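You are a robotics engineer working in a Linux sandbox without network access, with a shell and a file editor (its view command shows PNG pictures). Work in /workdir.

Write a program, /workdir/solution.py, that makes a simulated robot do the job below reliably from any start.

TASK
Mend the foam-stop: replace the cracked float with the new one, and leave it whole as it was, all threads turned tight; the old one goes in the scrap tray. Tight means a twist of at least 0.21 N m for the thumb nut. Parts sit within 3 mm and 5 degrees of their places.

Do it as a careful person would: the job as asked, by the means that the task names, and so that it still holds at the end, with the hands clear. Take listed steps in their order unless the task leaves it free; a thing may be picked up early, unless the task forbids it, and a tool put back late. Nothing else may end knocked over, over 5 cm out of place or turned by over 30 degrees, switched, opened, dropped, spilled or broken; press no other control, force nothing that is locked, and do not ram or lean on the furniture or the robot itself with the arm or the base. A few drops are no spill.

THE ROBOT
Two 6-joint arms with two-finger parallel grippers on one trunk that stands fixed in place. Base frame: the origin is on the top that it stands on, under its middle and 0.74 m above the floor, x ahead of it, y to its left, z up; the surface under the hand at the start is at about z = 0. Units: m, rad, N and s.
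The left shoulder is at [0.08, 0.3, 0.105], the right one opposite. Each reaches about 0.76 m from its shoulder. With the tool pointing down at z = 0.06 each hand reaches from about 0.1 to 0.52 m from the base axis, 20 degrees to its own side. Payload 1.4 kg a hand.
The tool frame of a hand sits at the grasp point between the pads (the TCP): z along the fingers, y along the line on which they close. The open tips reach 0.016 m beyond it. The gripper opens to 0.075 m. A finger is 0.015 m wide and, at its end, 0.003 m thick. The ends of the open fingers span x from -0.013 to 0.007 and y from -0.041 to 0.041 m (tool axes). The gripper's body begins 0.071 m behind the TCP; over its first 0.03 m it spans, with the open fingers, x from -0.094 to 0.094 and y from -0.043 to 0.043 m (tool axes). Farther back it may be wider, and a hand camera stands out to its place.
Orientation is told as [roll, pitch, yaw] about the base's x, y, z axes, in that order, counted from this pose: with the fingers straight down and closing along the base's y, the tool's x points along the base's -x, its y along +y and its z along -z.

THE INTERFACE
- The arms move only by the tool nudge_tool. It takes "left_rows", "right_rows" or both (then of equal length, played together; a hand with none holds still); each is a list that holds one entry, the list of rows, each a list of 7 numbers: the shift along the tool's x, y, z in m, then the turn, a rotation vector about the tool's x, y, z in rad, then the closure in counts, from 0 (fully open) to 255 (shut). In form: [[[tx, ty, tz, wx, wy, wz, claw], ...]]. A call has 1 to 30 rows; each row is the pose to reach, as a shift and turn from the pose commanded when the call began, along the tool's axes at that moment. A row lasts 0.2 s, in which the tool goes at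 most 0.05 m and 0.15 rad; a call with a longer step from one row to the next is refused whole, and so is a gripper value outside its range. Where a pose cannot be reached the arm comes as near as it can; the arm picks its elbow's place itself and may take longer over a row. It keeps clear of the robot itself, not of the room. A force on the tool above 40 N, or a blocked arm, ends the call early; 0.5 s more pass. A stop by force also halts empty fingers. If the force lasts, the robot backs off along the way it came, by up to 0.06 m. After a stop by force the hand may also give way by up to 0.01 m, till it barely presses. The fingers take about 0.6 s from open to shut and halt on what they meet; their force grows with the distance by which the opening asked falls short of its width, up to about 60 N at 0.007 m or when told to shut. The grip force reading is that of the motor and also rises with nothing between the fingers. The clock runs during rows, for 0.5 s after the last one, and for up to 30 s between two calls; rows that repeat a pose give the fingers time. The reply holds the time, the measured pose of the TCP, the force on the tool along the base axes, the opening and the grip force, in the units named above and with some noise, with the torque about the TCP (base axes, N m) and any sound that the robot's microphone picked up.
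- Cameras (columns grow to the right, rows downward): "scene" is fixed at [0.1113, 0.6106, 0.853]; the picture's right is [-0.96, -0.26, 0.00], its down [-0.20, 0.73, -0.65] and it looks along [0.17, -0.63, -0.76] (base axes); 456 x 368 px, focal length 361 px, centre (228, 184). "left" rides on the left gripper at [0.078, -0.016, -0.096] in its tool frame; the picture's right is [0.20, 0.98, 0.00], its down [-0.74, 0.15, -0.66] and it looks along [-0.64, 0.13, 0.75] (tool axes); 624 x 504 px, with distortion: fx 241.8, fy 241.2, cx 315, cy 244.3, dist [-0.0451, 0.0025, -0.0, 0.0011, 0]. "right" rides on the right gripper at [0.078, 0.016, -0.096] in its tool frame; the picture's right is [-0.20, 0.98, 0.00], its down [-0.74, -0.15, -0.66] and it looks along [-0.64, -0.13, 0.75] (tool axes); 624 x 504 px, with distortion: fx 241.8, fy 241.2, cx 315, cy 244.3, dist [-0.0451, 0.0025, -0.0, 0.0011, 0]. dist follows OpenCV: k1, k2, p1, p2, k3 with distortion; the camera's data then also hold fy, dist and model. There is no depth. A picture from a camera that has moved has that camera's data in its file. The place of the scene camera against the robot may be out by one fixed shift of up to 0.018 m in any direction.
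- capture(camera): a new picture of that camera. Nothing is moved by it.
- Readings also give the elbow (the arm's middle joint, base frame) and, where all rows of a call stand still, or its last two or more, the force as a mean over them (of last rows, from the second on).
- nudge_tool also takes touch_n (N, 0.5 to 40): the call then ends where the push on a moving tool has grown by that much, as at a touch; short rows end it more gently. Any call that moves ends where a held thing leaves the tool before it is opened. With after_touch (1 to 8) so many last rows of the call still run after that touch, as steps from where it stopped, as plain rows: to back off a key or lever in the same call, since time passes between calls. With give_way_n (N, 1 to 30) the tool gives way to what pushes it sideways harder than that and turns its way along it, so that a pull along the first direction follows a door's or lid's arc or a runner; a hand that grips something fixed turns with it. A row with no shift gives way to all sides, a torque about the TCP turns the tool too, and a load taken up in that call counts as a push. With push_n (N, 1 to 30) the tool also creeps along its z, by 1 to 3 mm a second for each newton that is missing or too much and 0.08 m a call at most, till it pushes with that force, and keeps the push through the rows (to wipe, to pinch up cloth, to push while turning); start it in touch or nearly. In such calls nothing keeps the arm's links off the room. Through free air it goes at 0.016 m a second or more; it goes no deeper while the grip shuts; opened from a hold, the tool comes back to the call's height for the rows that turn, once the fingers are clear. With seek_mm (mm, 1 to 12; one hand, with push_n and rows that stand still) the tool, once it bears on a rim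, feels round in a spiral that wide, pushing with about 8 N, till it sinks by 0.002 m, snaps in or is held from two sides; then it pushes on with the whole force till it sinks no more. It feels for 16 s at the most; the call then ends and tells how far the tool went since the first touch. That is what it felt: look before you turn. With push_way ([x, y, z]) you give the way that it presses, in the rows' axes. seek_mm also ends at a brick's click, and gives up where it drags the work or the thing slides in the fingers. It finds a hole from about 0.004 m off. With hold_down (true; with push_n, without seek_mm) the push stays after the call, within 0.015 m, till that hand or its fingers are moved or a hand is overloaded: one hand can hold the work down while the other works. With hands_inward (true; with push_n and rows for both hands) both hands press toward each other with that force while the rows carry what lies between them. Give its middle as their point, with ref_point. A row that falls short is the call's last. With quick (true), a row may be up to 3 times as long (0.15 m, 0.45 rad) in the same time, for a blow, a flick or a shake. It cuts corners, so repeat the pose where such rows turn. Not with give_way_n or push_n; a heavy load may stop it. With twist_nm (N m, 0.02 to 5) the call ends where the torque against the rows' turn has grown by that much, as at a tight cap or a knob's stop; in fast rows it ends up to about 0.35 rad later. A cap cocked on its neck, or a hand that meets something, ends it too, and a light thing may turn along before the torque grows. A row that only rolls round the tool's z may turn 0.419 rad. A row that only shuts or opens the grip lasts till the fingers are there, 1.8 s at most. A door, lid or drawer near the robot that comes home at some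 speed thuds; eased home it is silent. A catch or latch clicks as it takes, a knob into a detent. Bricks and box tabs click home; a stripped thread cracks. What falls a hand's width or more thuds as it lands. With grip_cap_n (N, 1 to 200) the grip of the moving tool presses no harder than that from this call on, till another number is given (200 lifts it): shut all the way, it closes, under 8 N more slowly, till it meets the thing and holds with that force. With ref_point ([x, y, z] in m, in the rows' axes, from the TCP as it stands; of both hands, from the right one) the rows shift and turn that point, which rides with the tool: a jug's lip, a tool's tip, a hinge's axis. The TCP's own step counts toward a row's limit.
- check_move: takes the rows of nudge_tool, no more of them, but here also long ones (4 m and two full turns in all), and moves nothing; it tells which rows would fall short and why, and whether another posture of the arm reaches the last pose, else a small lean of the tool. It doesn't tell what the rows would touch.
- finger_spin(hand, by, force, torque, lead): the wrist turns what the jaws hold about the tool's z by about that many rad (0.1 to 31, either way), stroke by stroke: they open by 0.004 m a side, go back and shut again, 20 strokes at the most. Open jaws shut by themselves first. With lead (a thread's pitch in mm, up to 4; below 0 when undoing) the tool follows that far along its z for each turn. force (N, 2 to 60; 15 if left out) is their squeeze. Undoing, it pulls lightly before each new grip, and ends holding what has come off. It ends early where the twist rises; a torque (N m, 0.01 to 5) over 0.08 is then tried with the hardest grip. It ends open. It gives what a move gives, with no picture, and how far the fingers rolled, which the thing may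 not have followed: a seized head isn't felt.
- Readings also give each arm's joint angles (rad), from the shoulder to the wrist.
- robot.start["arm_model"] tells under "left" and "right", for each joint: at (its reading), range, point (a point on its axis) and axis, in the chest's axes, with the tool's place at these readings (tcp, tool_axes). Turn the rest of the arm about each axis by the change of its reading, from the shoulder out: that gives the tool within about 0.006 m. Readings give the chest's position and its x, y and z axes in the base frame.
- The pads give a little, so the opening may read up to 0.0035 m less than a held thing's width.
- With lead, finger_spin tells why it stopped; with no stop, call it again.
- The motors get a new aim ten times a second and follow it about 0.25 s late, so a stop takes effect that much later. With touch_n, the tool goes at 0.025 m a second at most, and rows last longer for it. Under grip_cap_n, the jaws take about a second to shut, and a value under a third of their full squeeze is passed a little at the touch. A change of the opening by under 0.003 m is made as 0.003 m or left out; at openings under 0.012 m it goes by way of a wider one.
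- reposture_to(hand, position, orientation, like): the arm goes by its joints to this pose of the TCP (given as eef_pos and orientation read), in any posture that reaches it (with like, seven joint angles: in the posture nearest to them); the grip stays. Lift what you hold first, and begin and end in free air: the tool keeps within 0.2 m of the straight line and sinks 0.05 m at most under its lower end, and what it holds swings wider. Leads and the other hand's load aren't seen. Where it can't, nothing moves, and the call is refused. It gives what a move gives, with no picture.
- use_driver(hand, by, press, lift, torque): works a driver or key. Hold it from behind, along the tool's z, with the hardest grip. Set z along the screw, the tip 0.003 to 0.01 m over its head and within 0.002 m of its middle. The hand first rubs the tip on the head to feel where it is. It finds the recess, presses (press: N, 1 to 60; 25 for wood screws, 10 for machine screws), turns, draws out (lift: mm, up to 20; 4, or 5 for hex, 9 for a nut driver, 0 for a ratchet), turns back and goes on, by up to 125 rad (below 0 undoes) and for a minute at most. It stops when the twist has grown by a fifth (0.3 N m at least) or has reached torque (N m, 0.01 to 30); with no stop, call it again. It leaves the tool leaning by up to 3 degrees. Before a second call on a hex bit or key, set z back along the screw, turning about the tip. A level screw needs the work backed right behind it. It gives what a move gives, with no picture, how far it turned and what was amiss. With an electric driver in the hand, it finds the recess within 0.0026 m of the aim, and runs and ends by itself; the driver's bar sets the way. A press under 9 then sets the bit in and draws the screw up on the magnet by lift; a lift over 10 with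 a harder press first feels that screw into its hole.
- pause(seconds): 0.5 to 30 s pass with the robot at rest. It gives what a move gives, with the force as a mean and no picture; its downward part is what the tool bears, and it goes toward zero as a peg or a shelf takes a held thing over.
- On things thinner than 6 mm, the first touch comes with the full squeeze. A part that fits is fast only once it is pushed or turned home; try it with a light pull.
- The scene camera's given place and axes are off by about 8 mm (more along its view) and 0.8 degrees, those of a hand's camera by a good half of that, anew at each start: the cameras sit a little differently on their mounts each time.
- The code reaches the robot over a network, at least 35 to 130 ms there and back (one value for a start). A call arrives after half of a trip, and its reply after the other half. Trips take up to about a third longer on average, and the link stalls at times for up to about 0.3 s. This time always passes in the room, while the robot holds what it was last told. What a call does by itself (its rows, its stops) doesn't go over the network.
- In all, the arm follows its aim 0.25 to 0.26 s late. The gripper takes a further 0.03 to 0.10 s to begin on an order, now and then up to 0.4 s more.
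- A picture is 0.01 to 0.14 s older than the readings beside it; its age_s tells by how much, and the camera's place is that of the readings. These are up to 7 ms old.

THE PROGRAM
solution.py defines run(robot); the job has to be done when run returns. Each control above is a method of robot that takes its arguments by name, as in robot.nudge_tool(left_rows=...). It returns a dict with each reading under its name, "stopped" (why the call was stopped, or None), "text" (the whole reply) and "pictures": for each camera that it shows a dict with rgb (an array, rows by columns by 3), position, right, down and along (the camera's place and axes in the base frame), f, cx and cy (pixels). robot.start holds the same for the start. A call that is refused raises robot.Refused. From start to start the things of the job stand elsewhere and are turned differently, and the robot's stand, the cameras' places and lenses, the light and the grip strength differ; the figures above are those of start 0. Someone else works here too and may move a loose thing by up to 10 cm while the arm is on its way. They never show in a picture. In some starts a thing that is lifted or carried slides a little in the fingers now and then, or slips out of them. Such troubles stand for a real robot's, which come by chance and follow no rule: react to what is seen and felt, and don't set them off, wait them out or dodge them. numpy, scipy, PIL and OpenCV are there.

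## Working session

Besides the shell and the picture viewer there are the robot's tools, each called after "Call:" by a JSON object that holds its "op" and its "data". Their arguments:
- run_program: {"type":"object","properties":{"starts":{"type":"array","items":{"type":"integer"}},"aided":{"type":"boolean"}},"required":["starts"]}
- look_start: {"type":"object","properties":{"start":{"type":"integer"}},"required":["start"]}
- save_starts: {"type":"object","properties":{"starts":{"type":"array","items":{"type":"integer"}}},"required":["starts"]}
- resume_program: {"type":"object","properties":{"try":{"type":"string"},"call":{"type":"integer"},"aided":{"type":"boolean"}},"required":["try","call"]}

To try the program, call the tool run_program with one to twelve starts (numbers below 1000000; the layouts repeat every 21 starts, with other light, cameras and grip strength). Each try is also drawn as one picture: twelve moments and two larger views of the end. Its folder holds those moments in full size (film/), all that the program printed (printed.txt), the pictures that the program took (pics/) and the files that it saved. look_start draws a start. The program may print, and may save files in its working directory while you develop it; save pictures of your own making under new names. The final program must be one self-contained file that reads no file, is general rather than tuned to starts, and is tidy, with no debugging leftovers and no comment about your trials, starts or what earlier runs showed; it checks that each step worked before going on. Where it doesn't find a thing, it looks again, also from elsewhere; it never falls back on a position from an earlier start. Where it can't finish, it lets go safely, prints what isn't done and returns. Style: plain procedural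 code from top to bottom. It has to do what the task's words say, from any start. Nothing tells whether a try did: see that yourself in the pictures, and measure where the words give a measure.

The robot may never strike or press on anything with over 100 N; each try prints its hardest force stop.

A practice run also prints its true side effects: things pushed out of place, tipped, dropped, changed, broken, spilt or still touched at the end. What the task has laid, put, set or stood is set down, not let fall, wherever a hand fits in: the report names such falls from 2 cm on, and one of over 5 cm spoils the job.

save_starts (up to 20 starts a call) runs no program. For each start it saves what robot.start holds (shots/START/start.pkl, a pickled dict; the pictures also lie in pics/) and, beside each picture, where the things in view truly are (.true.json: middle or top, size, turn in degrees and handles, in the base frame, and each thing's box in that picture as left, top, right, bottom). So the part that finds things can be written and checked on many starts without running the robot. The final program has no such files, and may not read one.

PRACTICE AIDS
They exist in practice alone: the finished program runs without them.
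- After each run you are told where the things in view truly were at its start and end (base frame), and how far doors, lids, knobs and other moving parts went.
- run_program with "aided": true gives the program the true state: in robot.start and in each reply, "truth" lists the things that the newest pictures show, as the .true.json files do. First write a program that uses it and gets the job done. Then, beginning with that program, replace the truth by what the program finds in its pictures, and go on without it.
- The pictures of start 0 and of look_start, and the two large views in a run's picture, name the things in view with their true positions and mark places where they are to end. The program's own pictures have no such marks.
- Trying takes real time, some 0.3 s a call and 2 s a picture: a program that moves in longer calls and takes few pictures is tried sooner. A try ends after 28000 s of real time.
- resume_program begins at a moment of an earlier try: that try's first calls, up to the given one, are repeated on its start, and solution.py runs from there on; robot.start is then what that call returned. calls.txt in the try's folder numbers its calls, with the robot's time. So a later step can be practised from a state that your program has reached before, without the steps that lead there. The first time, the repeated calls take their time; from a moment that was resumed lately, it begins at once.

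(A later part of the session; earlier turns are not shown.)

View /tmp/m.png

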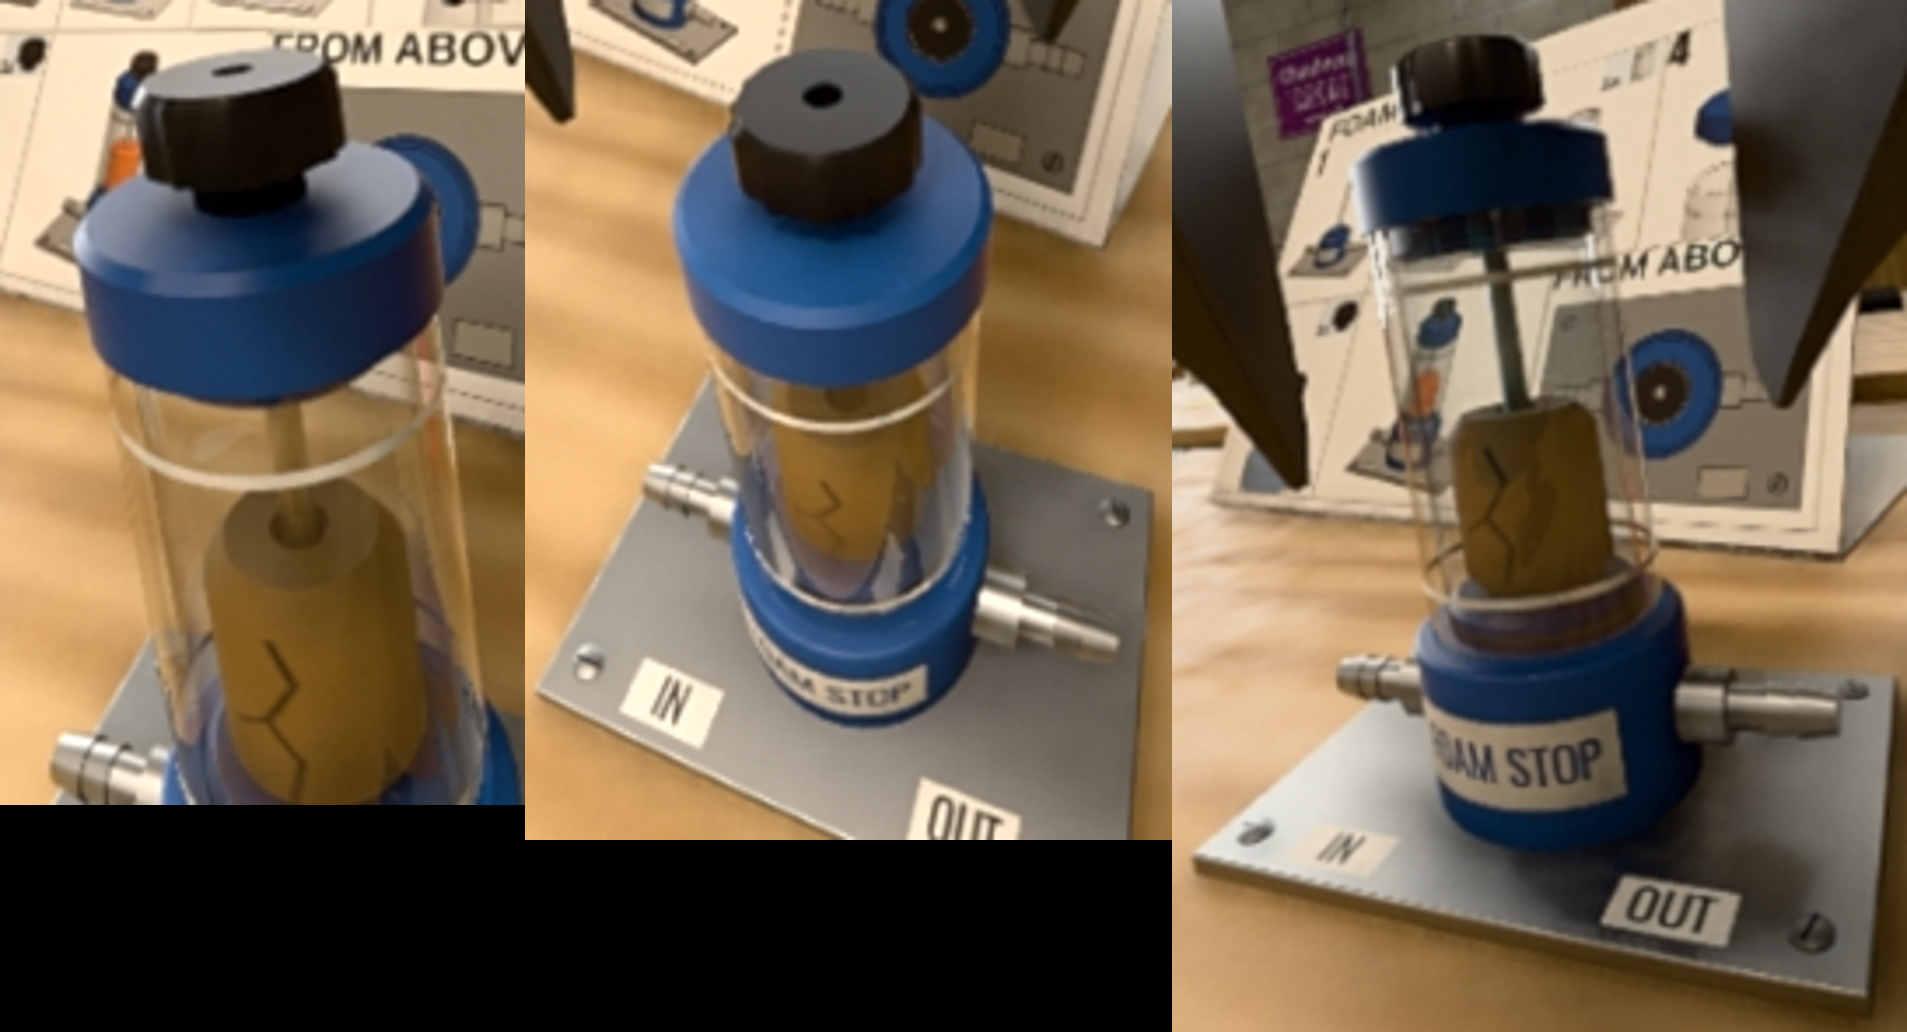

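```bash
cd /workdir; cat > solution.py <<'E'
import numpy as np, pickle
from scipy.spatial.transform import Rotation as Rot
R0=np.diag([-1.,1,-1])
def ori(az,tilt,roll=0):
    return Rot.from_euler('z',az).as_matrix()@Rot.from_euler('y',-tilt).as_matrix()@R0@Rot.from_euler('z',roll).as_matrix()
def pose(r,h):
    return np.array(r[h+'_eef_pos']),Rot.from_euler('xyz',r[h+'_orientation']).as_matrix()@R0
def run(robot):
    S={'r':robot.start}; log=[]
    def go(h,p,R,claw=0,**k):
        p0,Rc=pose(S['r'],h)
        d=Rc.T@(np.array(p)-p0); w=Rot.from_matrix(Rc.T@R).as_rotvec()
        n=int(max(2,np.ceil(np.linalg.norm(d)/0.025),np.ceil(np.linalg.norm(w)/0.1)))
        rows=[[*(d*i/n),*(w*i/n),claw] for i in range(1,n+1)]; rows+=rows[-1:]
        r=robot.nudge_tool(**{h+'_rows':[rows]},**k); S['r']=r
        p1,R1=pose(r,h)
        print(h,'err',np.round((p1-p)*1000,1),np.round(np.degrees(Rot.from_matrix(R1@R.T).as_rotvec()),2),r['stopped'],r[h+'_force'],r['t'])
        return r
    def cap(c):
        r=robot.capture(camera=c); log.append((c,{k:v for k,v in S['r'].items() if k!='pictures'},r['pictures'][c])); return r
    T={t['name']:t for t in robot.start['truth']}
    F=np.array(T['thumb nut']['centre'][:2]); az=np.arctan2(F[1]+.3,F[0]-.06); u=np.array([np.cos(az),np.sin(az)]); v=np.array([-u[1],u[0]])
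    D=np.radians
    go('right',[0.3,-0.3,0.2],ori(0,0.5)); cap('right')
    for a,b,z,t,da,ro,cl in [(0,0,.22,20,0,0,0),(0,0,.19,8,0,0,0),(0,0,.19,8,0,40,128),(0,0,.19,8,0,-40,255),(0,0,.19,8,0,-90,0),(0,0,.19,8,0,0,0),(0,0,.25,30,0,0,0),(0,0,.22,20,0,0,0),(-.05,0,.2,30,0,0,0),(-.06,0,.15,30,0,0,0),(-.06,0,.11,30,0,0,0),(-.06,0,.15,10,0,0,0),(-.06,0,.15,30,0,0,0),(-.06,0,.15,45,0,0,0),(-.06,0,.2,45,0,0,0),
          (-.06,.06,.2,20,0,0,0),(-.03,.12,.15,20,-20,0,0),(-.03,.12,.08,20,-40,0,0),(-.03,.12,.2,20,0,0,0),(0,0,.22,20,0,0,0),(0,0,.22,20,25,0,0),(0,0,.22,20,-25,0,0),(0,-.12,.2,20,0,0,0),(0,-.12,.12,20,30,0,0),(0,-.12,.12,0,30,0,0),(0,-.12,.2,20,0,0,0),(0,0,.22,20,0,0,0)]:
        p=np.r_[F+a*u+b*v,z]
        go('right',p,ori(az+D(da),D(t),D(ro)),cl)
        cap('right')
    go('right',[0.25,-0.36,0.2],ori(0,0.4))
    az=np.arctan2(F[1]-.3,F[0]-.06); u=np.array([np.cos(az),np.sin(az)]); v=np.array([-u[1],u[0]])
    go('left',[0.33,0.28,0.2],ori(0,0.5)); cap('left')
    go('left',[0.3,0.1,0.2],ori(-0.7,0.5)); cap('left')
    for a,b,z,t,da,ro,cl in [(-.14,0,.17,15,0,0,0),(-.07,0,.2,30,0,0,128),(0,0,.2,45,0,0,255),(0,0,.25,45,0,0,0),(-.07,0,.2,45,0,0,0),(-.07,0,.15,45,0,0,0),(-.07,0,.08,45,0,0,0),(-.07,0,.08,30,0,0,0),(-.07,0,.15,30,0,0,0),(-.07,0,.15,30,20,0,0),(-.07,0,.15,30,-20,0,0),(-.07,0,.15,30,0,25,0),(-.07,0,.15,30,0,0,0),(-.14,0,.17,15,0,0,0)]:
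        p=np.r_[F+a*u+b*v,z]
        go('left',p,ori(az+D(da),D(t),D(ro)),cl)
        cap('left')
    cap('scene')
    pickle.dump((robot.start,log),open('log.pkl','wb'))
E
```

```text
(no output)
```

Call:
{"op": "run_program", "data": {"starts": [0,1,10], "aided": true}}

```text
start 0: the program ran to its end; ended at 85 s after 90 calls; force stops 0; side effects: none; picture: runs/003_start0/film.png
truly, at the start (base frame, m): new float middle [0.405, -0.279, 0.02], turned 111.0 degrees; clear chamber middle [0.295, -0.152, 0.087], turned -90.0 degrees; chamber cover middle [0.295, -0.152, 0.136], turned -90.0 degrees; thumb nut middle [0.295, -0.152, 0.158], turned -90.0 degrees; cracked float middle [0.295, -0.152, 0.07], turned -90.0 degrees; scrap tray top [0.457, 0.327, 0.004], turned -115.0 degrees; scrap tray middle [0.457, 0.327, 0.015], turned -115.0 degrees; cup of pale blue paint middle [0.155, 0.128, 0.045], turned -78.0 degrees; leaflet middle [0.575, -0.016, 0.133], turned -103.0 degrees
truly, at the end (base frame, m): new float middle [0.405, -0.279, 0.02], turned 111.0 degrees; clear chamber middle [0.295, -0.152, 0.087], turned -90.0 degrees; chamber cover middle [0.295, -0.152, 0.136], turned -90.0 degrees; thumb nut middle [0.295, -0.152, 0.158], turned -90.0 degrees; cracked float middle [0.295, -0.152, 0.07], turned -90.0 degrees; scrap tray top [0.457, 0.327, 0.004], turned -115.0 degrees; cup of pale blue paint middle [0.155, 0.128, 0.045], turned -78.0 degrees; leaflet middle [0.575, -0.016, 0.133], turned -103.0 degrees
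] 24.4
right err [ 0.2 -0.7  0.3] [-0.19  0.12  0.11] None [1.0, -0.4, 1.0] 25.7
right err [-0.8 -0.7 -1.5] [ 0.2  -0.11  0.13] None [-0.6, -0.9, -1.2] 27.3
right err [1.4 1.2 1. ] [-0.11  0.17 -0.12] None [1.0, -0.8, 0.3] 29.0
right err [-0.8 -0.7  0.6] [-0.01  0.02  0.11] None [-0.9, -0.2, 0.6] 30.5
right err [ 0.3  0.9 -3.2] [-0.01  0.02  0.28] None [0.5, -0.1, -0.1] 31.7
right err [ 0.7 -0.5  1.3] [-0.05 -0.43 -0.1 ] None [-0.3, -0.3, 0.1] 33.6
right err [ 0.1 -1.1  2.5] [ 0.24  0.17 -0.53] None [-0.2, 0.2, 0.7] 35.2
right err [-0.2  1.5 -0.3] [0.13 0.16 0.22] None [0.8, -0.4, 0.7] 36.9
right err [-1.   0.4 -2. ] [-0.05 -0.23 -0.29] None [-0.2, 0.1, -0.7] 39.2
right err [ 0.4 -0.4 -0.2] [-0.41 -0.26  0.11] None [0.1, 0.2, 0.0] 41.2
right err [-0.2  1.   1. ] [-0.04  0.15  0.25] None [-0.5, -0.8, -0.7] 43.1
right err [ 0.4 -0.3 -0.3] [0.34 0.34 0.15] None [-0.6, -0.5, -1.0] 45.8
right err [-1.5  0.5  0. ] [-0.5  -0.11 -0.29] None [-1.3, 0.0, -0.5] 47.6
right err [1.  0.  2.3] [ 0.45 -0.24  0.02] None [0.1, -0.8, 0.0] 49.7
right err [-0.1 -0.5 -1.5] [ 0.1  -0.05  0.19] None [-0.7, -0.9, -0.2] 51.3
right err [ 1.1  0.3 -1.5] [-0.55  0.47  0.04] None [0.8, -0.1, 0.2] 53.6
right err [ 1.2  0.  -0.8] [ 0.35  0.36 -0.11] None [0.1, -0.9, -0.7] 55.5
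right err [-1.3 -0.5  2.7] [ 0.1  -0.4  -0.07] None [0.4, 1.2, 0.4] 58.1
left err [1.2 0.5 0.6] [-0.25  0.11 -0.14] None [-0.3, 0.1, 0.1] 60.1
left err [-1.9  2.  -2.3] [0.48 0.34 0.71] None [-0.7, 0.5, 0.2] 62.6
left err [ 0.7 -1.9  1.1] [-0.49 -0.57 -0.08] None [0.8, -0.5, 0.4] 64.6
left err [-1.9  1.   0.2] [ 0.44  0.23 -0.38] None [-0.4, -0.1, -0.3] 66.1
left err [-1.1 -0.6  1.9] [-0.09  0.09 -0.22] None [-0.6, -0.1, -0.1] 67.6
left err [1.1 0.3 0.4] [-0.48 -0.39  0.03] None [-0.1, 0.3, -1.3] 68.8
left err [ 1.6 -1.4 -4.2] [0.6  0.13 0.01] None [0.9, -0.6, 0.2] 70.5
left err [-0.9  0.7  0.8] [-0.02  0.08  0.17] None [0.1, -0.2, 0.3] 71.8
left err [ 0.4 -1.   3.9] [-0.32 -0.08  0.17] None [0.0, -0.5, -0.3] 73.2
left err [-0.7  1.3 -1.7] [-0.27 -0.14 -0.27] None [0.1, 0.2, -0.3] 74.7
left err [ 1.  -1.9 -0.9] [ 0.28  0.03 -0.04] None [0.7, 0.4, -0.5] 76.2
left err [0.2 0.6 1.5] [-0.36 -0.09  0.02] None [-0.4, 0.2, -0.3] 77.8
left err [-1.1 -0.1  0.5] [ 0.33 -0.06  0.31] None [-0.2, 0.6, -1.2] 80.1
left err [ 0.8 -0.2 -4.2] [0.25 0.63 0.04] None [0.1, -0.2, 0.3] 81.5
left err [-1.   0.5  0.8] [ 0.18 -0.41 -0.81] None [0.1, -0.5, -0.1] 83.4
left err [ 0.2 -0.8  1. ] [-0.21  0.01  0.39] None [-0.3, -0.8, -1.0] 84.9

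start 1: the program ran to its end; ended at 91 s after 90 calls; force stops 0; side effects: none; picture: runs/003_start1/film.png
truly, at the start (base frame, m): new float middle [0.24, -0.324, 0.02], turned 42.0 degrees; clear chamber middle [0.295, -0.102, 0.087], turned -90.0 degrees; chamber cover middle [0.295, -0.102, 0.136], turned -90.0 degrees; thumb nut middle [0.295, -0.102, 0.158], turned -90.0 degrees; cracked float middle [0.295, -0.102, 0.07], turned -90.0 degrees; scrap tray top [0.379, 0.266, 0.004], turned -105.0 degrees; scrap tray middle [0.379, 0.266, 0.015], turned -105.0 degrees; leaflet middle [0.533, -0.103, 0.133], turned -88.0 degrees; cup of pale blue paint middle [0.155, 0.178, 0.045], turned -78.0 degrees
truly, at the end (base frame, m): new float middle [0.24, -0.324, 0.02], turned 42.0 degrees; clear chamber middle [0.295, -0.102, 0.087], turned -90.0 degrees; chamber cover middle [0.295, -0.102, 0.136], turned -90.0 degrees; thumb nut middle [0.295, -0.102, 0.158], turned -90.0 degrees; cracked float middle [0.295, -0.102, 0.07], turned -90.0 degrees; scrap tray top [0.379, 0.266, 0.004], turned -105.0 degrees; cup of pale blue paint middle [0.155, 0.178, 0.045], turned -78.0 degrees; scrap tray middle [0.379, 0.266, 0.015], turned -105.0 degrees; leaflet middle [0.533, -0.103, 0.133], turned -88.0 degrees
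 1.0, 0.8] 25.8
right err [0.5 0.8 3. ] [ 0.27 -0.32 -0.01] None [0.9, 0.0, 0.1] 27.2
right err [-0.1 -0.  -2.8] [0.11 0.13 0.42] None [0.1, -0.2, -0.6] 28.9
right err [-0.1  0.7 -0.3] [-0.24  0.29 -0.12] None [0.2, -0.3, 0.3] 30.7
right err [-0.7 -0.3 -0.3] [ 0.12 -0.02  0.19] None [-0.6, 0.6, -1.3] 32.3
right err [-1.  -0.8 -2.4] [ 0.06 -0.07  0.22] None [-0.1, 0.0, -0.1] 33.9
right err [1.1 1.  1.4] [ 0.09 -0.44 -0.49] None [-0.3, -1.0, -0.1] 35.9
right err [-1.3 -0.5  1.4] [-0.08  0.52  0.43] None [0.3, -0.9, 0.0] 37.6
right err [1.3 1.5 1.2] [ 0.38 -0.23 -0.09] None [0.2, 0.5, 1.0] 39.4
right err [-0.  -0.9 -3.2] [-0.3 -0.4 -0.3] None [-0.8, 0.4, -0.4] 41.8
right err [1.8 2.1 0.1] [0.05 0.19 0.28] None [-0.3, -0.9, -0.4] 44.0
right err [-1.7 -0.4  1.2] [-0.41  0.07 -0.47] None [-0.1, -0.7, -0.7] 45.9
right err [-0.3 -0.8 -0.1] [0.58 0.34 0.3 ] None [-0.9, -1.0, -0.8] 48.7
right err [-0.1  1.2  1.4] [-0.53 -0.29  0.06] None [-0.9, -0.9, -0.5] 50.7
right err [ 0.3 -0.8  2.1] [ 0.05 -0.19 -0.16] None [-0.4, -0.1, 0.6] 52.9
right err [ 0.1 -0.6 -2.2] [0.62 0.2  0.19] None [-0.7, -1.7, -0.8] 54.6
right err [-0.5  2.3 -3. ] [-0.72  0.6   0.16] None [0.8, -0.3, -1.0] 57.0
right err [ 1.6  0.1 -0.8] [ 0.23 -0.1   0.03] None [0.3, -0.3, -0.4] 59.0
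right err [-2.5 -1.5  3.4] [-0.   -0.46 -0.23] None [-0.4, 0.6, -0.3] 62.2
left err [-1.1  0.1  1.1] [ 0.    0.17 -0.11] None [0.2, 1.2, -0.4] 64.2
left err [ 0.6  0.7 -1.7] [ 0.   -0.08  0.43] None [-0.4, 0.6, 0.3] 66.8
left err [2.3 0.3 0.9] [-0.15 -0.34 -0.07] None [-0.4, 1.1, -0.3] 68.8
left err [-1.3  1.7 -2.3] [ 0.6   0.41 -0.04] None [-1.0, 1.1, -0.4] 70.5
left err [ 0.1 -0.7  4.5] [-0.61 -0.17 -0.17] None [0.0, 0.2, 1.8] 72.1
left err [-0.5 -0.4 -2.8] [-0.02 -0.15 -0.12] None [0.0, 0.1, -1.2] 73.5
left err [ 0.1 -1.7 -1.1] [ 0.5   0.1  -0.14] None [0.0, 0.2, 0.2] 75.3
left err [-0.9  0.2 -0.4] [0.09 0.24 0.34] None [-0.2, -0.5, 0.0] 76.7
left err [ 0.  -0.5  2.8] [-0.63 -0.13 -0.04] None [0.2, -0.1, -0.5] 78.2
left err [-0.1  0.5  0. ] [ 0.3  -0.11 -0.04] None [-0.6, 0.9, -0.5] 79.8
left err [ 0.9  0.4 -3. ] [ 0.15 -0.08 -0.1 ] None [-0.1, 0.2, 0.0] 81.4
left err [ 0.7 -0.8  3. ] [-0.54  0.05 -0.27] None [0.6, 0.9, -0.5] 83.2
left err [-1.7  0.1  0.1] [0.2  0.04 0.39] None [-0.2, 0.2, 0.3] 85.6
left err [ 2.5  0.3 -2. ] [0.4  0.49 0.37] None [0.1, -0.6, -0.2] 87.2
left err [-2.7 -0.8 -1.6] [ 0.13 -0.5  -0.76] None [0.6, -0.5, -0.1] 89.4
left err [ 1.7 -0.4 -1.9] [ 0.05 -0.1  -0.1 ] None [-0.2, 0.1, 0.2] 90.9

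start 10: the program ran to its end; ended at 89 s after 90 calls; force stops 0; side effects: none; picture: runs/003_start10/film.png
truly, at the start (base frame, m): new float middle [0.307, -0.311, 0.02], turned 169.0 degrees; clear chamber middle [0.245, -0.152, 0.087], turned -90.0 degrees; chamber cover middle [0.245, -0.152, 0.136], turned -90.0 degrees; thumb nut middle [0.245, -0.152, 0.158], turned -90.0 degrees; cracked float middle [0.245, -0.152, 0.07], turned -90.0 degrees; scrap tray top [0.36, 0.306, 0.004], turned -54.0 degrees; scrap tray middle [0.36, 0.306, 0.015], turned -54.0 degrees; leaflet middle [0.53, -0.052, 0.133], turned -94.0 degrees; cup of pale blue paint middle [0.105, 0.128, 0.045], turned -78.0 degrees
truly, at the end (base frame, m): new float middle [0.307, -0.311, 0.02], turned 169.0 degrees; clear chamber middle [0.245, -0.152, 0.087], turned -90.0 degrees; chamber cover middle [0.245, -0.152, 0.136], turned -90.0 degrees; thumb nut middle [0.245, -0.152, 0.158], turned -90.0 degrees; cracked float middle [0.245, -0.152, 0.07], turned -90.0 degrees; scrap tray top [0.36, 0.306, 0.004], turned -54.0 degrees; cup of pale blue paint middle [0.105, 0.128, 0.045], turned -78.0 degrees; leaflet middle [0.53, -0.052, 0.133], turned -94.0 degrees; scrap tray middle [0.36, 0.306, 0.015], turned -54.0 degrees
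.6, 0.7, -0.6] 25.1
right err [ 1.7 -0.1  3.9] [ 0.19 -0.47  0.16] None [0.5, 1.1, 1.2] 26.2
right err [-0.8  0.8 -2.6] [0.01 0.26 0.22] None [0.0, -0.2, 0.0] 28.0
right err [-0.3  0.6  2.7] [-0.21  0.1   0.02] None [0.0, -0.6, 0.9] 29.8
right err [0.4 0.2 1.3] [-0.15  0.06 -0.24] None [-0.4, 0.7, 0.3] 31.3
right err [-0.9 -1.2 -3.6] [ 0.3  -0.17  0.19] None [-0.9, 0.2, 0.1] 32.7
right err [ 2.6 -1.3 -0.5] [-0.01 -0.15 -0.02] None [0.0, -0.2, -0.9] 34.6
right err [-2.6  0.9  2.6] [-0.18  0.55  0.02] None [-0.1, 0.2, -0.8] 36.4
right err [1.5 3.2 1. ] [ 0.37 -0.12  0.5 ] None [-0.1, 0.0, -0.1] 38.1
right err [ 0.7  0.4 -2.5] [-0.04 -0.39 -0.77] None [0.6, -0.1, 0.5] 40.4
right err [-0.6 -0.5  0.6] [-0.39  0.06  0.03] None [0.5, -0.6, -0.6] 42.6
right err [ 0.1 -0.5  0.3] [ 0.2  -0.1  -0.18] None [0.3, 0.3, -0.4] 44.5
right err [-1.1 -1.  -0.8] [0.34 0.2  0.46] None [0.4, -0.5, -0.2] 47.3
right err [-0.1 -2.6  1.2] [-0.48 -0.01 -0.18] None [-0.8, 0.1, -0.4] 49.2
right err [-0.6  2.   1.9] [ 0.14  0.06 -0.21] None [0.8, 0.0, 0.3] 51.4
right err [ 0.   0.1 -2.5] [0.24 0.15 0.27] None [-0.4, -0.4, -0.3] 53.1
right err [-0.1  0.3 -1. ] [-0.7   0.1   0.13] None [-1.2, 0.5, 0.9] 55.5
right err [ 2.4 -0.3 -2.1] [0.48 0.17 0.31] None [0.1, -0.4, -1.1] 57.4
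right err [-3.2  1.6  3. ] [ 0.21 -0.   -0.54] None [0.1, 0.3, 0.0] 60.2
left err [-0.1  2.1  0.1] [-0.25  0.06 -0.14] None [0.2, 0.2, 0.2] 62.2
left err [-0.4  1.4 -1.1] [ 0.34 -0.14  0.48] None [-0.5, 0.4, -0.8] 64.8
left err [ 2.2 -1.6  1.2] [-0.17 -0.07  0.07] None [0.3, 1.2, 0.0] 67.1
left err [-0.8 -0.2 -0.3] [ 0.08  0.03 -0.44] None [0.5, -0.9, 0.6] 68.7
left err [-1.2 -1.8  1.2] [ 0.14 -0.12 -0.11] None [-0.1, 0.2, -0.4] 70.2
left err [-1.1  1.1 -1.3] [-0.34 -0.01  0.18] None [0.0, 1.1, -0.3] 71.5
left err [ 0.3 -2.1 -1.1] [0.4  0.3  0.01] None [0.8, -0.5, -0.1] 73.3
left err [0.4 0.4 1. ] [0.38 0.2  0.09] None [0.0, -0.7, -0.5] 74.7
left err [-1.7  1.7  3.8] [-0.75 -0.22 -0.06] None [0.0, 0.0, 0.8] 76.2
left err [ 0.4 -1.2 -1.3] [-0.14 -0.17 -0.1 ] None [-0.4, 0.9, 0.3] 77.8
left err [ 1.2 -0.4 -4.9] [ 0.6   0.14 -0.1 ] None [-0.4, 0.7, 0.6] 79.3
left err [ 1.8 -0.2  4.1] [-0.52 -0.14 -0.13] None [0.0, 0.3, 0.0] 81.1
left err [-2.7 -0.3 -0.5] [-0.01 -0.25  0.28] None [-0.9, 0.8, -0.9] 83.4
left err [ 1.   0.6 -3.1] [0.65 1.14 0.39] None [-0.1, -1.7, -0.3] 85.0
left err [-0.2 -0.3  0.8] [-0.1  -0.89 -0.67] None [0.2, -0.1, -0.4] 86.9
left err [-0.5 -1.5 -1.9] [-0.21  0.03 -0.01] None [0.0, 1.2, -1.4] 88.5
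```

```bash
cd /workdir/dev; cat > sfm.py <<'E'
import pickle,sys,numpy as np,cv2
from scipy.spatial.transform import Rotation as Rot
from scipy.optimize import least_squares
from scipy.sparse import lil_matrix
run=sys.argv[1]
start,log=pickle.load(open(f'../runs/{run}/log.pkl','rb'))
def K(p): return np.array([[p['f'],0,p['cx']],[0,p.get('fy',p['f']),p['cy']],[0,0,1.]])
def camR(p):
    R=np.array([p['right'],p['down'],p['along']]).T; u,s,vt=np.linalg.svd(R); return u@vt
out={}
for hand in ['right','left']:
    L=[l for l in log if l[0]==hand]
    pics=[l[2] for l in L]
    G=np.array([cv2.cvtColor(p['rgb'],cv2.COLOR_RGB2GRAY) for p in pics])
    mask=np.full(G[0].shape,255,np.uint8); cv2.fillPoly(mask,[np.array([[100,504],[110,370],[230,190],[410,190],[545,320],[530,504]])],0)
    sift=cv2.SIFT_create(3000,contrastThreshold=0.02,enable_precise_upscale=True)
    KP=[];DS=[];N=[]
    for g,p in zip(G,pics):
        k,d=sift.detectAndCompute(g,mask); xy=np.array([a.pt for a in k]); KP.append(xy); DS.append(d)
        N.append(cv2.undistortPoints(xy[:,None],K(p),np.array(p['dist']))[:,0])
    par={}
    def find(a):
        while par.setdefault(a,a)!=a: par[a]=par[par[a]]; a=par[a]
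        return a
    bf=cv2.BFMatcher()
    n=len(pics)
    for i in range(n):
        for j in range(i+1,n):
            m=[a for a,b in bf.knnMatch(DS[i],DS[j],k=2) if a.distance<0.7*b.distance]
            if len(m)<20: continue
            a=np.array([x.queryIdx for x in m]); b=np.array([x.trainIdx for x in m])
            ra=np.c_[N[i][a],np.ones(len(a))]@camR(pics[i]).T; rb=np.c_[N[j][b],np.ones(len(a))]@camR(pics[j]).T
            ra/=np.linalg.norm(ra,axis=1)[:,None]; rb/=np.linalg.norm(rb,axis=1)[:,None]
            E,inl=cv2.findEssentialMat(N[i][a],N[j][b],np.eye(3),cv2.RANSAC,0.999,0.8/242)
            if inl is None or inl.sum()<15: continue
            for x,y in zip(a[inl[:,0]>0],b[inl[:,0]>0]): par[find((i,x))]=find((j,y))
    tr={}
    for a in list(par): tr.setdefault(find(a),[]).append(a)
    tr=[t for t in tr.values() if len(t)>=4 and len({a[0] for a in t})==len(t)]
    C=np.array([p['position'] for p in pics]); Rs=np.array([camR(p) for p in pics])
    ci=np.array([a[0] for t in tr for a in t]); pi=np.array([k for k,t in enumerate(tr) for a in t]); ob=np.array([N[a[0]][a[1]] for t in tr for a in t])
    # inverse depth points round an origin
    O=C.mean(0); X=[]
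    for k,t in enumerate(tr):
        A=[]
        for i,x in t:
            P=np.c_[Rs[i].T,-Rs[i].T@(C[i]-O)]; A+=[N[i][x][0]*P[2]-P[0],N[i][x][1]*P[2]-P[1]]
        v=np.linalg.svd(np.array(A))[2][-1]
        i=t[0][0]
        if (Rs[i].T@(v[:3]-v[3]*(C[i]-O)))[2]<0: v=-v
        X.append(v)
    X=np.array(X); C0=C.copy(); R0s=Rs.copy()
    def skew(v):
        S=np.zeros(v.shape[:-1]+(3,3)); S[...,0,1]=-v[...,2];S[...,0,2]=v[...,1];S[...,1,0]=v[...,2];S[...,1,2]=-v[...,0];S[...,2,0]=-v[...,1];S[...,2,1]=v[...,0]; return S
    for it in range(40):
        Yw=X[pi,:3]-X[pi,3:]*(C[ci]-O); Y=np.einsum('nji,nj->ni',Rs[ci],Yw)
        r=(Y[:,:2]/Y[:,2:]-ob)*242; e=np.linalg.norm(r,axis=1); sc=max(0.4,8*0.8**it); w=1/(1+(e/sc)**2)
        Jy=np.zeros((len(r),2,3)); Jy[:,0,0]=Jy[:,1,1]=242/Y[:,2]; Jy[:,:,2]=-242*Y[:,:2]/Y[:,2:]**2
        Jw=np.einsum('nab,ncb->nac',Jy,Rs[ci])
        Jc=np.concatenate([-Jw*X[pi,3][:,None,None],Jw@skew(Yw)],2)*np.sqrt(w)[:,None,None]
        Jp=np.concatenate([Jw,-(Jw@(C[ci]-O)[:,:,None])],2)*np.sqrt(w)[:,None,None]; rw=r*np.sqrt(w)[:,None]
        V=np.zeros((len(X),4,4)); np.add.at(V,pi,np.einsum('nka,nkb->nab',Jp,Jp)); V+=1e4*X[:,:,None]*X[:,None,:]+10*np.eye(4)
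        gp=np.zeros((len(X),4)); np.add.at(gp,pi,np.einsum('nka,nk->na',Jp,rw))
        U=np.zeros((n,6,6)); np.add.at(U,ci,np.einsum('nka,nkb->nab',Jc,Jc)); gc=np.zeros((n,6)); np.add.at(gc,ci,np.einsum('nka,nk->na',Jc,rw))
        pw=np.r_[[1/0.01**2]*3,[1/0.2**2]*3]*0.3
        U+=np.diag(pw); gc+=pw*np.c_[C-C0,Rot.from_matrix(Rs@R0s.transpose(0,2,1)).as_rotvec()]
        W=np.zeros((len(X),n,6,4)); W[pi,ci]=np.einsum('nka,nkb->nab',Jc,Jp); W=W.reshape(len(X),n*6,4); Vi=np.linalg.inv(V); WV=W@Vi
        H=-np.einsum('pak,pbk->ab',WV,W,optimize=True)
        for i in range(n): H[6*i:6*i+6,6*i:6*i+6]+=U[i]
        dc=np.linalg.solve(H,-gc.ravel()+np.einsum('pak,pk->a',WV,gp)); dp=-np.einsum('pab,pb->pa',Vi,gp+np.einsum('pak,a->pk',W,dc))
        dc=dc.reshape(n,6); C+=dc[:,:3]; Rs=Rot.from_rotvec(dc[:,3:]).as_matrix()@Rs; X+=dp; X/=np.linalg.norm(X,axis=1)[:,None]
    print(hand,len(tr),'tracks; med err',np.median(e).round(3),'per view',np.bincount(ci[e<1],minlength=n))
    out[hand]=(C,Rs,C0,R0s,np.bincount(ci[e<1],minlength=n))
    if len(sys.argv)>2:
      for i in range(n): print(i,np.round((C[i]-C0[i])*1000,1),np.round(np.degrees(Rot.from_matrix(Rs[i]@R0s[i].T).as_rotvec()),2),np.round(np.degrees(Rot.from_matrix(R0s[i].T@Rs[i]).as_rotvec()),2))
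pickle.dump(out,open(f'../runs/{run}/sfm.pkl','wb'))
E
time python3 sfm.py 003_start0 v; python3 sfm.py 003_start1; python3 sfm.py 003_start10
```

```text
right 685 tracks; med err 0.21 per view [  1 355 149  19  34   6 144 247 333 224 235 172 109 232 134 135 174   6
   1 132 317  37  39  98   0   0  88 326]
0 [-1.   0.5 -0.8] [-4.86 10.47 12.04] [ 10.54   7.94 -10.2 ]
1 [ 0.1 -0.4 -0.2] [ 0.15  0.59 -0.78] [ 0.44 -0.54  0.7 ]
2 [ 0.1 -0.6  0. ] [ 0.17  0.54 -0.97] [ 0.42 -0.51  0.9 ]
3 [-2.6  3.6 -0.6] [-0.56 -0.04 -0.86] [-0.31 -0.96  0.2 ]
4 [-1.1 -3.5 -1.8] [ 0.82  0.5  -1.05] [-0.39 -0.25  1.35]
5 [ 5.3 -1.3  2. ] [-0.12  1.95 -0.27] [-0.52  1.15  1.52]
6 [-0.5 -0.   0.5] [ 0.16  0.56 -0.68] [ 0.45 -0.29  0.72]
7 [-0.3  0.2 -0.9] [ 0.14  0.63 -0.46] [ 0.48 -0.36  0.52]
8 [-0.5  0.3 -0.2] [ 0.17  0.6  -0.52] [ 0.46 -0.3   0.6 ]
9 [-0.2  0.5  0.3] [ 0.2   0.58 -0.48] [ 0.42 -0.36  0.56]
10 [-0.   0.4  0.8] [ 0.18  0.54 -0.34] [ 0.4  -0.24  0.47]
11 [ 0.3 -0.   1.3] [ 0.17  0.54 -0.42] [ 0.39 -0.31  0.49]
12 [0.3 0.3 1.6] [ 0.17  0.5  -0.87] [ 0.37 -0.47  0.82]
13 [0.2 0.2 0.9] [ 0.2   0.58 -0.58] [ 0.4  -0.45  0.58]
14 [0.1 0.4 0.2] [ 0.11  0.52 -0.14] [ 0.41 -0.18  0.33]
15 [0.3 0.2 0.1] [ 0.13  0.54 -0.31] [ 0.39 -0.34  0.37]
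16 [ 1. -0. -0.] [-0.3   0.44 -0.72] [ 0.47 -0.72  0.26]
17 [ 1.9 -2.6 -3.4] [-1.06  0.11 -0.32] [ 0.1  -0.81 -0.76]
18 [ 1.2  0.9 -0.7] [3.1  0.86 6.2 ] [ 2.24  6.58 -0.67]
19 [ 0.8 -0.8 -0.8] [-0.71  0.33 -0.52] [ 0.52 -0.75 -0.21]
20 [-0.4  0.2 -0.3] [ 0.14  0.58 -0.52] [ 0.45 -0.32  0.56]
21 [-0.3 -1.3 -0. ] [ 0.43  0.76 -0.64] [ 0.17 -0.15  1.06]
22 [-0.4  0.9  0. ] [-0.04  0.53 -0.71] [ 0.47 -0.68  0.3 ]
23 [-2.1  0.5  0.9] [ 0.92  0.53 -0.57] [0.14 0.01 1.2 ]
24 [0. 0. 0.] [0. 0. 0.] [0. 0. 0.]
25 [0. 0. 0.] [0. 0. 0.] [0. 0. 0.]
26 [-1.7  0.5  1.1] [ 0.91  0.59 -0.54] [0.19 0.05 1.19]
27 [-0.3  0.5 -0.4] [ 0.19  0.64 -0.58] [ 0.49 -0.34  0.66]
left 329 tracks; med err 0.201 per view [ 74  20  50 159  83  73 162 157  58  75 161  57  90  89 163  47]
0 [-5.1  3.2  3.3] [-0.73 -1.06 -2.02] [-0.71 -2.29 -0.09]
1 [-1.2  0.3  0.8] [-1.54 -0.22 -1.79] [-0.77 -2.19 -0.47]
2 [ 1.2 -1.4 -2.2] [-1.94  1.07 -1.43] [-0.78 -2.35 -0.9 ]
3 [ 1.3 -0.7 -1.4] [-1.6   0.48 -1.94] [-0.78 -2.37 -0.58]
4 [ 0.3  0.8 -0.5] [-1.16 -0.32 -2.22] [-0.79 -2.39 -0.23]
5 [ 1.2  0.2 -1.2] [-1.11 -0.34 -2.23] [-0.77 -2.38 -0.21]
6 [ 0.6 -0.2  0.6] [-1.18 -0.29 -2.13] [-0.82 -2.3  -0.25]
7 [1.  0.5 1.1] [-1.18 -0.36 -2.05] [-0.86 -2.22 -0.23]
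8 [0.2 1.2 3.5] [-1.17 -0.35 -2.13] [-0.83 -2.3  -0.24]
9 [-0.3  1.1  1. ] [-1.6   0.41 -1.97] [-0.82 -2.38 -0.55]
10 [ 0.6  0.3 -0.7] [-1.63  0.45 -1.94] [-0.82 -2.37 -0.59]
11 [-0.3  2.9  1.1] [-1.09  0.93 -1.84] [ 0.4  -2.18 -0.75]
12 [-0.4 -3.3 -1.8] [-2.08  0.21 -1.93] [-1.72 -2.27 -0.08]
13 [ 1.3 -3.2 -1.3] [-1.68  0.65 -1.84] [-1.62 -1.95 -0.44]
14 [-0.2 -0.3 -0.7] [-1.58  0.4  -2.14] [-0.82 -2.52 -0.45]
15 [-0.  -1.4 -1.6] [-2.02  1.09 -1.76] [-0.78 -2.68 -0.75]
right 588 tracks; med err 0.212 per view [ 13 287 176   9  48   7 189 261 300 219 168 127 109 163 139 173 114  18
   1 114 291  77  14  87  49  43  76 304]
left 299 tracks; med err 0.24 per view [ 68  39  44 144  70  65 163 149  74  91 159  54  80  79 162  45]
right 782 tracks; med err 0.217 per view [  7 354 195  31  44   4 198 356 356 282 302 236 139 307 170 194 130  10
   0  66 378  54  30 109   1   3 102 369]
left 290 tracks; med err 0.232 per view [ 68  25  58 147  60  49 157 134  64  67 139  71  78  84 140  56]
real	0m17.616s
user	0m21.556s
sys	0m0.587s
```

```bash
cd /workdir/dev; cat > fitm.py <<'E'
import pickle,sys,numpy as np
from scipy.spatial.transform import Rotation as Rot
from scipy.optimize import least_squares
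from kin import fk,R0
np.set_printoptions(precision=2,suppress=True,linewidth=170)
idx=[0,1,3,4,5,6]
def axes(h,q,am):
    m=am[h]; R=np.eye(3); t=np.zeros(3); P=[];A=[]
    for i in idx:
        a=np.array(m['axis'][i]); a=a/np.linalg.norm(a); p=np.array(m['point'][i])
        P.append(R@p+t+[0,0,.105]); A.append(R@a)
        Ri=Rot.from_rotvec(a*(q[i]-m['at'][i])).as_matrix(); t=t+R@(p-Ri@p); R=R@Ri
    return np.array(P),np.array(A),R@np.array(m['tcp'])+t+[0,0,.105]
for run in sys.argv[1:]:
  start,log=pickle.load(open(f'../runs/{run}/log.pkl','rb')); S=pickle.load(open(f'../runs/{run}/sfm.pkl','rb')); am=start['arm_model']
  for h in ['right','left']:
    L=[l for l in log if l[0]==h]; C,Rs,C0,R0s,cnt=S[h]; ok=np.where(cnt>=30)[0]
    Q=np.array([l[1][h+'_joint angles'] for l in L]); AX=[axes(h,q,am) for q in Q]
    print(run,h,'fk vs read',np.abs([a[2]-l[1][h+'_eef_pos'] for a,l in zip(AX,L)]).max(0)*1000)
    dQ=np.diff(np.r_[[start[h+'_joint angles']],Q],axis=0)[:,idx]
    def tau(P,A,tcp):
        ms=[(1,(P[1]+P[2])/2,1.4),(2,(P[2]+P[3])/2,1.0),(3,P[4],0.4),(4,P[5],0.3),(5,P[5]*0.7+0.3*tcp,0.7)]
        return np.array([sum(np.cross(c-P[j],[0,0,-9.8*m])@A[j] for k,c,m in ms if k>=j) for j in range(6)])
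    T=np.array([tau(*a) for a in AX])
    for mode in ['rigid','off','off+flex','off+flex+play','off+flex+playg']:
      def f(x,full=False):
        r=[]
        for i in ok:
            P,A,_=AX[i]; dq=np.zeros(6)
            if 'off' in mode: dq+=x[13:19]
            if 'flex' in mode: dq+=x[19:25]*T[i]
            if mode.endswith('play'): dq+=x[25:31]*np.tanh(dQ[i]/0.01)
            if mode.endswith('playg'): dq+=x[25:31]*np.tanh(T[i]/0.03)
            c=C0[i]+R0s[i]@x[7:10]; R=R0s[i]@Rot.from_rotvec(x[10:13]).as_matrix()
            for j in range(5,-1,-1):
                Rj=Rot.from_rotvec(A[j]*dq[j]).as_matrix(); c=P[j]+Rj@(c-P[j]); R=Rj@R
            G=Rot.from_rotvec(x[3:6]).as_matrix(); O=C0.mean(0)
            r.append(np.r_[(c-(O+x[:3]+(1+x[6])*G@(C[i]-O)))*1000,np.degrees(Rot.from_matrix(R@(G@Rs[i]).T).as_rotvec())*5])
        if full: return np.array(r)
        return np.r_[np.ravel(r),x[7:10]/0.01,x[10:13]/0.03,x[13:19]/0.2,x[19:]/0.1]*1
      s=least_squares(f,np.zeros(31),loss='soft_l1',f_scale=0.5); r=f(s.x,True); x=s.x
      print('  ',mode,'rms mm',r[:,:3].std().round(2),'deg',(r[:,3:].std()/5).round(3),'G',np.degrees(x[3:6]),'sc',x[6].round(3),'cam',x[7:10]*1000,np.degrees(x[10:13]),'\n        off',np.degrees(x[13:19]),'flex',np.degrees(x[19:25]),'play',np.degrees(x[25:]))
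E
python3 fitm.py 003_start0 003_start1 003_start10
```

```text
003_start0 right fk vs read [0.42 0.49 0.49]
   rigid rms mm 0.44 deg 0.251 G [ 0.42 -0.19  0.43] sc 0.013 cam [ 1.95 -1.9  -2.95] [0.12 0.18 0.68] 
        off [0. 0. 0. 0. 0. 0.] flex [0. 0. 0. 0. 0. 0.] play [0. 0. 0. 0. 0. 0.]
   off rms mm 0.43 deg 0.105 G [0.03 0.77 2.24] sc 0.014 cam [ 1.26 -2.18 -2.14] [-0.54  0.05 -0.09] 
        off [ 1.67  1.01 -0.19  0.73 -0.96  0.43] flex [0. 0. 0. 0. 0. 0.] play [0. 0. 0. 0. 0. 0.]
   off+flex rms mm 0.42 deg 0.103 G [0.01 0.83 2.6 ] sc 0.015 cam [ 1.44 -3.47 -1.65] [-0.42  0.03 -0.11] 
        off [ 2.    0.75  0.34  0.33 -0.99  0.42] flex [-0.    0.04 -0.05  0.32 -0.8   0.49] play [0. 0. 0. 0. 0. 0.]
   off+flex+play rms mm 0.4 deg 0.085 G [0.04 0.86 1.34] sc 0.013 cam [ 1.41 -3.7  -1.54] [-0.61  0.08 -0.08] 
        off [ 0.68  0.86  0.62  0.58 -1.03  0.4 ] flex [-0.    0.03 -0.13  0.31  0.81  0.57] play [-0.12  0.01 -0.   -0.02 -0.03 -0.02]
   off+flex+playg rms mm 0.42 deg 0.098 G [0.01 0.79 2.66] sc 0.014 cam [ 1.06 -3.7  -1.87] [-0.38  0.01 -0.1 ] 
        off [ 2.06  0.48  0.29  0.23 -0.98  0.39] flex [ 0.    0.04 -0.06  0.34  0.21  0.03] play [ 0.    0.25  0.07  0.06 -0.09  1.05]
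003_start0 left fk vs read [0.47 0.36 0.46]
   rigid rms mm 0.94 deg 0.29 G [-0.2  -0.48 -0.6 ] sc 0.015 cam [5.9  2.44 4.8 ] [-1.18 -2.91 -0.01] 
        off [0. 0. 0. 0. 0. 0.] flex [0. 0. 0. 0. 0. 0.] play [0. 0. 0. 0. 0. 0.]
   off rms mm 0.49 deg 0.073 G [-0.54 -0.32 -2.53] sc 0.02 cam [ 3.16 -0.43  0.96] [-0.16  0.45  0.13] 
        off [ 1.37  0.5  -0.08 -2.1  -2.97 -2.35] flex [0. 0. 0. 0. 0. 0.] play [0. 0. 0. 0. 0. 0.]
   off+flex rms mm 0.46 deg 0.074 G [-0.56 -0.33 -2.48] sc 0.021 cam [ 3.2  -0.61  1.35] [-0.11  0.46  0.13] 
        off [ 1.31  0.48 -1.23 -2.01 -2.98 -2.37] flex [ 0.   -0.    0.21 -0.11 -0.11  1.06] play [0. 0. 0. 0. 0. 0.]
   off+flex+play rms mm 0.32 deg 0.048 G [-0.52 -0.35 -1.43] sc 0.021 cam [ 3.11 -0.26  0.65] [-0.22  0.45  0.16] 
        off [ 0.27  0.57 -0.84 -1.95 -2.99 -2.35] flex [ 0.   -0.    0.12 -0.08  1.18 -0.19] play [-0.17 -0.02 -0.01 -0.02 -0.04 -0.07]
   off+flex+playg rms mm 0.48 deg 0.069 G [-0.53 -0.33 -2.67] sc 0.021 cam [ 3.2  -0.67  1.32] [-0.12  0.45  0.12] 
        off [ 1.5   0.4  -0.94 -1.62 -2.96 -2.38] flex [ 0.   -0.    0.2  -0.1   0.24  0.01] play [-0.    0.1  -0.23 -0.39 -0.02  0.27]
003_start1 right fk vs read [0.64 0.53 0.67]
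   rigid rms mm 1.05 deg 0.576 G [-0.67 -0.75  0.89] sc 0.018 cam [-5.85  2.68 -8.92] [ 1.03  0.39 -2.8 ] 
        off [0. 0. 0. 0. 0. 0.] flex [0. 0. 0. 0. 0. 0.] play [0. 0. 0. 0. 0. 0.]
   off rms mm 0.51 deg 0.131 G [-1.88 -0.09  1.24] sc 0.004 cam [ 0.13  2.12 -2.16] [-0.64  0.16  0.11] 
        off [ 0.67  0.7   0.01  2.52  2.07 -2.18] flex [0. 0. 0. 0. 0. 0.] play [0. 0. 0. 0. 0. 0.]
   off+flex rms mm 0.49 deg 0.11 G [-2.05  0.24 -0.17] sc 0.007 cam [ 0.1  -0.08 -0.96] [-0.55  0.17  0.1 ] 
        off [-0.79  0.52 -1.2   2.33  2.   -2.19] flex [-0.    0.07  0.25  0.33  1.91  0.46] play [0. 0. 0. 0. 0. 0.]
   off+flex+play rms mm 0.38 deg 0.082 G [-2.17  0.39  0.05] sc 0.007 cam [ 0.07  0.36 -1.58] [-0.52  0.1   0.03] 
        off [-0.63  0.72 -0.81  2.32  1.89 -2.19] flex [0.   0.06 0.19 0.25 2.68 0.15] play [-0.15  0.   -0.01 -0.05 -0.04 -0.04]
   off+flex+playg rms mm 0.49 deg 0.107 G [-2.06  0.22 -0.01] sc 0.007 cam [ 0.05 -0.26 -1.13] [-0.56  0.16  0.11] 
        off [-0.62  0.41 -0.86  1.54  2.02 -2.21] flex [0.   0.07 0.23 0.35 1.56 0.02] play [ 0.    0.1  -0.21  0.75  0.02  0.81]
003_start1 left fk vs read [0.57 0.37 0.72]
   rigid rms mm 0.51 deg 0.144 G [ 0.46 -0.27 -0.57] sc -0.004 cam [-0.61  4.09 -2.27] [ 0.04 -1.12  1.33] 
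        off [0. 0. 0. 0. 0. 0.] flex [0. 0. 0. 0. 0. 0.] play [0. 0. 0. 0. 0. 0.]
   off rms mm 0.49 deg 0.115 G [ 0.89  0.11 -0.26] sc -0.0 cam [-3.34  2.94 -2.69] [-0.03  0.01  0.27] 
        off [-0.41  0.63  0.32 -0.34 -0.31 -1.57] flex [0. 0. 0. 0. 0. 0.] play [0. 0. 0. 0. 0. 0.]
   off+flex rms mm 0.48 deg 0.104 G [ 1.    0.05 -1.01] sc -0.001 cam [-3.57  2.22 -1.8 ] [-0.04  0.01  0.28] 
        off [ 0.39  0.23 -0.83 -0.36 -0.2  -1.58] flex [-0.    0.04  0.23  0.12  0.48  0.97] play [0. 0. 0. 0. 0. 0.]
   off+flex+play rms mm 0.47 deg 0.073 G [ 1.03  0.08 -0.84] sc -0.001 cam [-3.43  2.2  -2.34] [-0.16  0.09  0.33] 
        off [ 0.3   0.21  0.55 -0.36 -0.27 -1.55] flex [ 0.    0.06 -0.04  0.27  1.54  0.29] play [-0.14 -0.04  0.03 -0.01 -0.02 -0.04]
   off+flex+playg rms mm 0.48 deg 0.103 G [ 1.01  0.06 -1.05] sc -0.001 cam [-3.52  2.1  -1.89] [-0.04  0.01  0.28] 
        off [ 0.45  0.2  -0.63 -0.31 -0.19 -1.58] flex [-0.    0.04  0.22  0.13  0.72  0.01] play [ 0.    0.05 -0.16 -0.08 -0.02  0.2 ]
003_start10 right fk vs read [0.53 0.38 0.52]
   rigid rms mm 0.89 deg 0.344 G [ 0.19  0.32 -0.55] sc 0.011 cam [ 7.95  6.11 -4.31] [ 0.27 -0.24  2.11] 
        off [0. 0. 0. 0. 0. 0.] flex [0. 0. 0. 0. 0. 0.] play [0. 0. 0. 0. 0. 0.]
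   off rms mm 0.77 deg 0.195 G [  0.7    0.71 -10.78] sc 0.008 cam [ 4.04  4.95 -2.65] [ 0.02  0.22 -0.07] 
        off [-10.81   0.06  -0.68   0.77  -1.95   1.61] flex [0. 0. 0. 0. 0. 0.] play [0. 0. 0. 0. 0. 0.]
   off+flex rms mm 0.78 deg 0.174 G [ 0.65  0.78 -8.26] sc 0.009 cam [ 4.05  4.92 -2.74] [ 0.12  0.17 -0.14] 
        off [-8.34 -0.18 -0.34  0.54 -2.03  1.6 ] flex [-0.    0.06 -0.01 -0.   -0.25  0.58] play [0. 0. 0. 0. 0. 0.]
   off+flex+play rms mm 0.79 deg 0.163 G [ 0.62  0.84 -6.25] sc 0.008 cam [ 4.28  6.08 -3.23] [ 0.11  0.18 -0.14] 
        off [-6.4  -0.16  0.77  0.64 -2.06  1.56] flex [-0.    0.05 -0.22 -0.18  0.37  0.2 ] play [-0.1  -0.06  0.03 -0.01 -0.01 -0.01]
   off+flex+playg rms mm 0.78 deg 0.159 G [ 0.65  0.86 -7.05] sc 0.01 cam [ 3.64  3.47 -2.18] [ 0.16  0.19 -0.09] 
        off [-7.21 -0.52 -0.1   0.17 -2.04  1.5 ] flex [ 0.    0.05 -0.    0.25  0.96  0.02] play [-0.    0.31 -0.03  0.04 -0.06  0.45]
003_start10 left fk vs read [0.6  0.47 0.59]
   rigid rms mm 0.7 deg 0.19 G [0.44 0.82 0.67] sc -0.014 cam [-1.9  -0.29 -5.88] [ 0.45  1.02 -2.15] 
        off [0. 0. 0. 0. 0. 0.] flex [0. 0. 0. 0. 0. 0.] play [0. 0. 0. 0. 0. 0.]
   off rms mm 0.62 deg 0.13 G [ 1.08  1.1  -2.81] sc -0.011 cam [ 2.73 -0.79 -4.11] [-0.59  0.04 -0.21] 
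        off [ 3.36  1.   -0.51  1.11 -0.85  2.02] flex [0. 0. 0. 0. 0. 0.] play [0. 0. 0. 0. 0. 0.]
   off+flex rms mm 0.62 deg 0.12 G [ 1.01  1.15 -1.06] sc -0.011 cam [ 3.09 -1.93 -4.1 ] [-0.65 -0.02 -0.29] 
        off [ 1.59  1.39 -0.21  0.87 -0.83  2.02] flex [-0.   -0.04 -0.08  0.33 -0.21  0.7 ] play [0. 0. 0. 0. 0. 0.]
   off+flex+play rms mm 0.57 deg 0.102 G [ 0.98  1.1  -1.25] sc -0.012 cam [ 2.75 -1.54 -4.44] [-0.64 -0.   -0.26] 
        off [ 1.75  1.29 -0.2   0.83 -0.85  1.96] flex [ 0.   -0.04 -0.06  0.26  1.4  -0.11] play [-0.15 -0.01 -0.03 -0.04 -0.06 -0.01]
   off+flex+playg rms mm 0.62 deg 0.119 G [ 1.01  1.15 -1.05] sc -0.011 cam [ 3.1  -1.99 -4.13] [-0.65 -0.03 -0.29] 
        off [ 1.59  1.12 -0.14  0.69 -0.81  2.01] flex [-0.   -0.04 -0.09  0.33 -0.31  0.01] play [-0.    0.28 -0.04  0.17  0.01  0.15]
```

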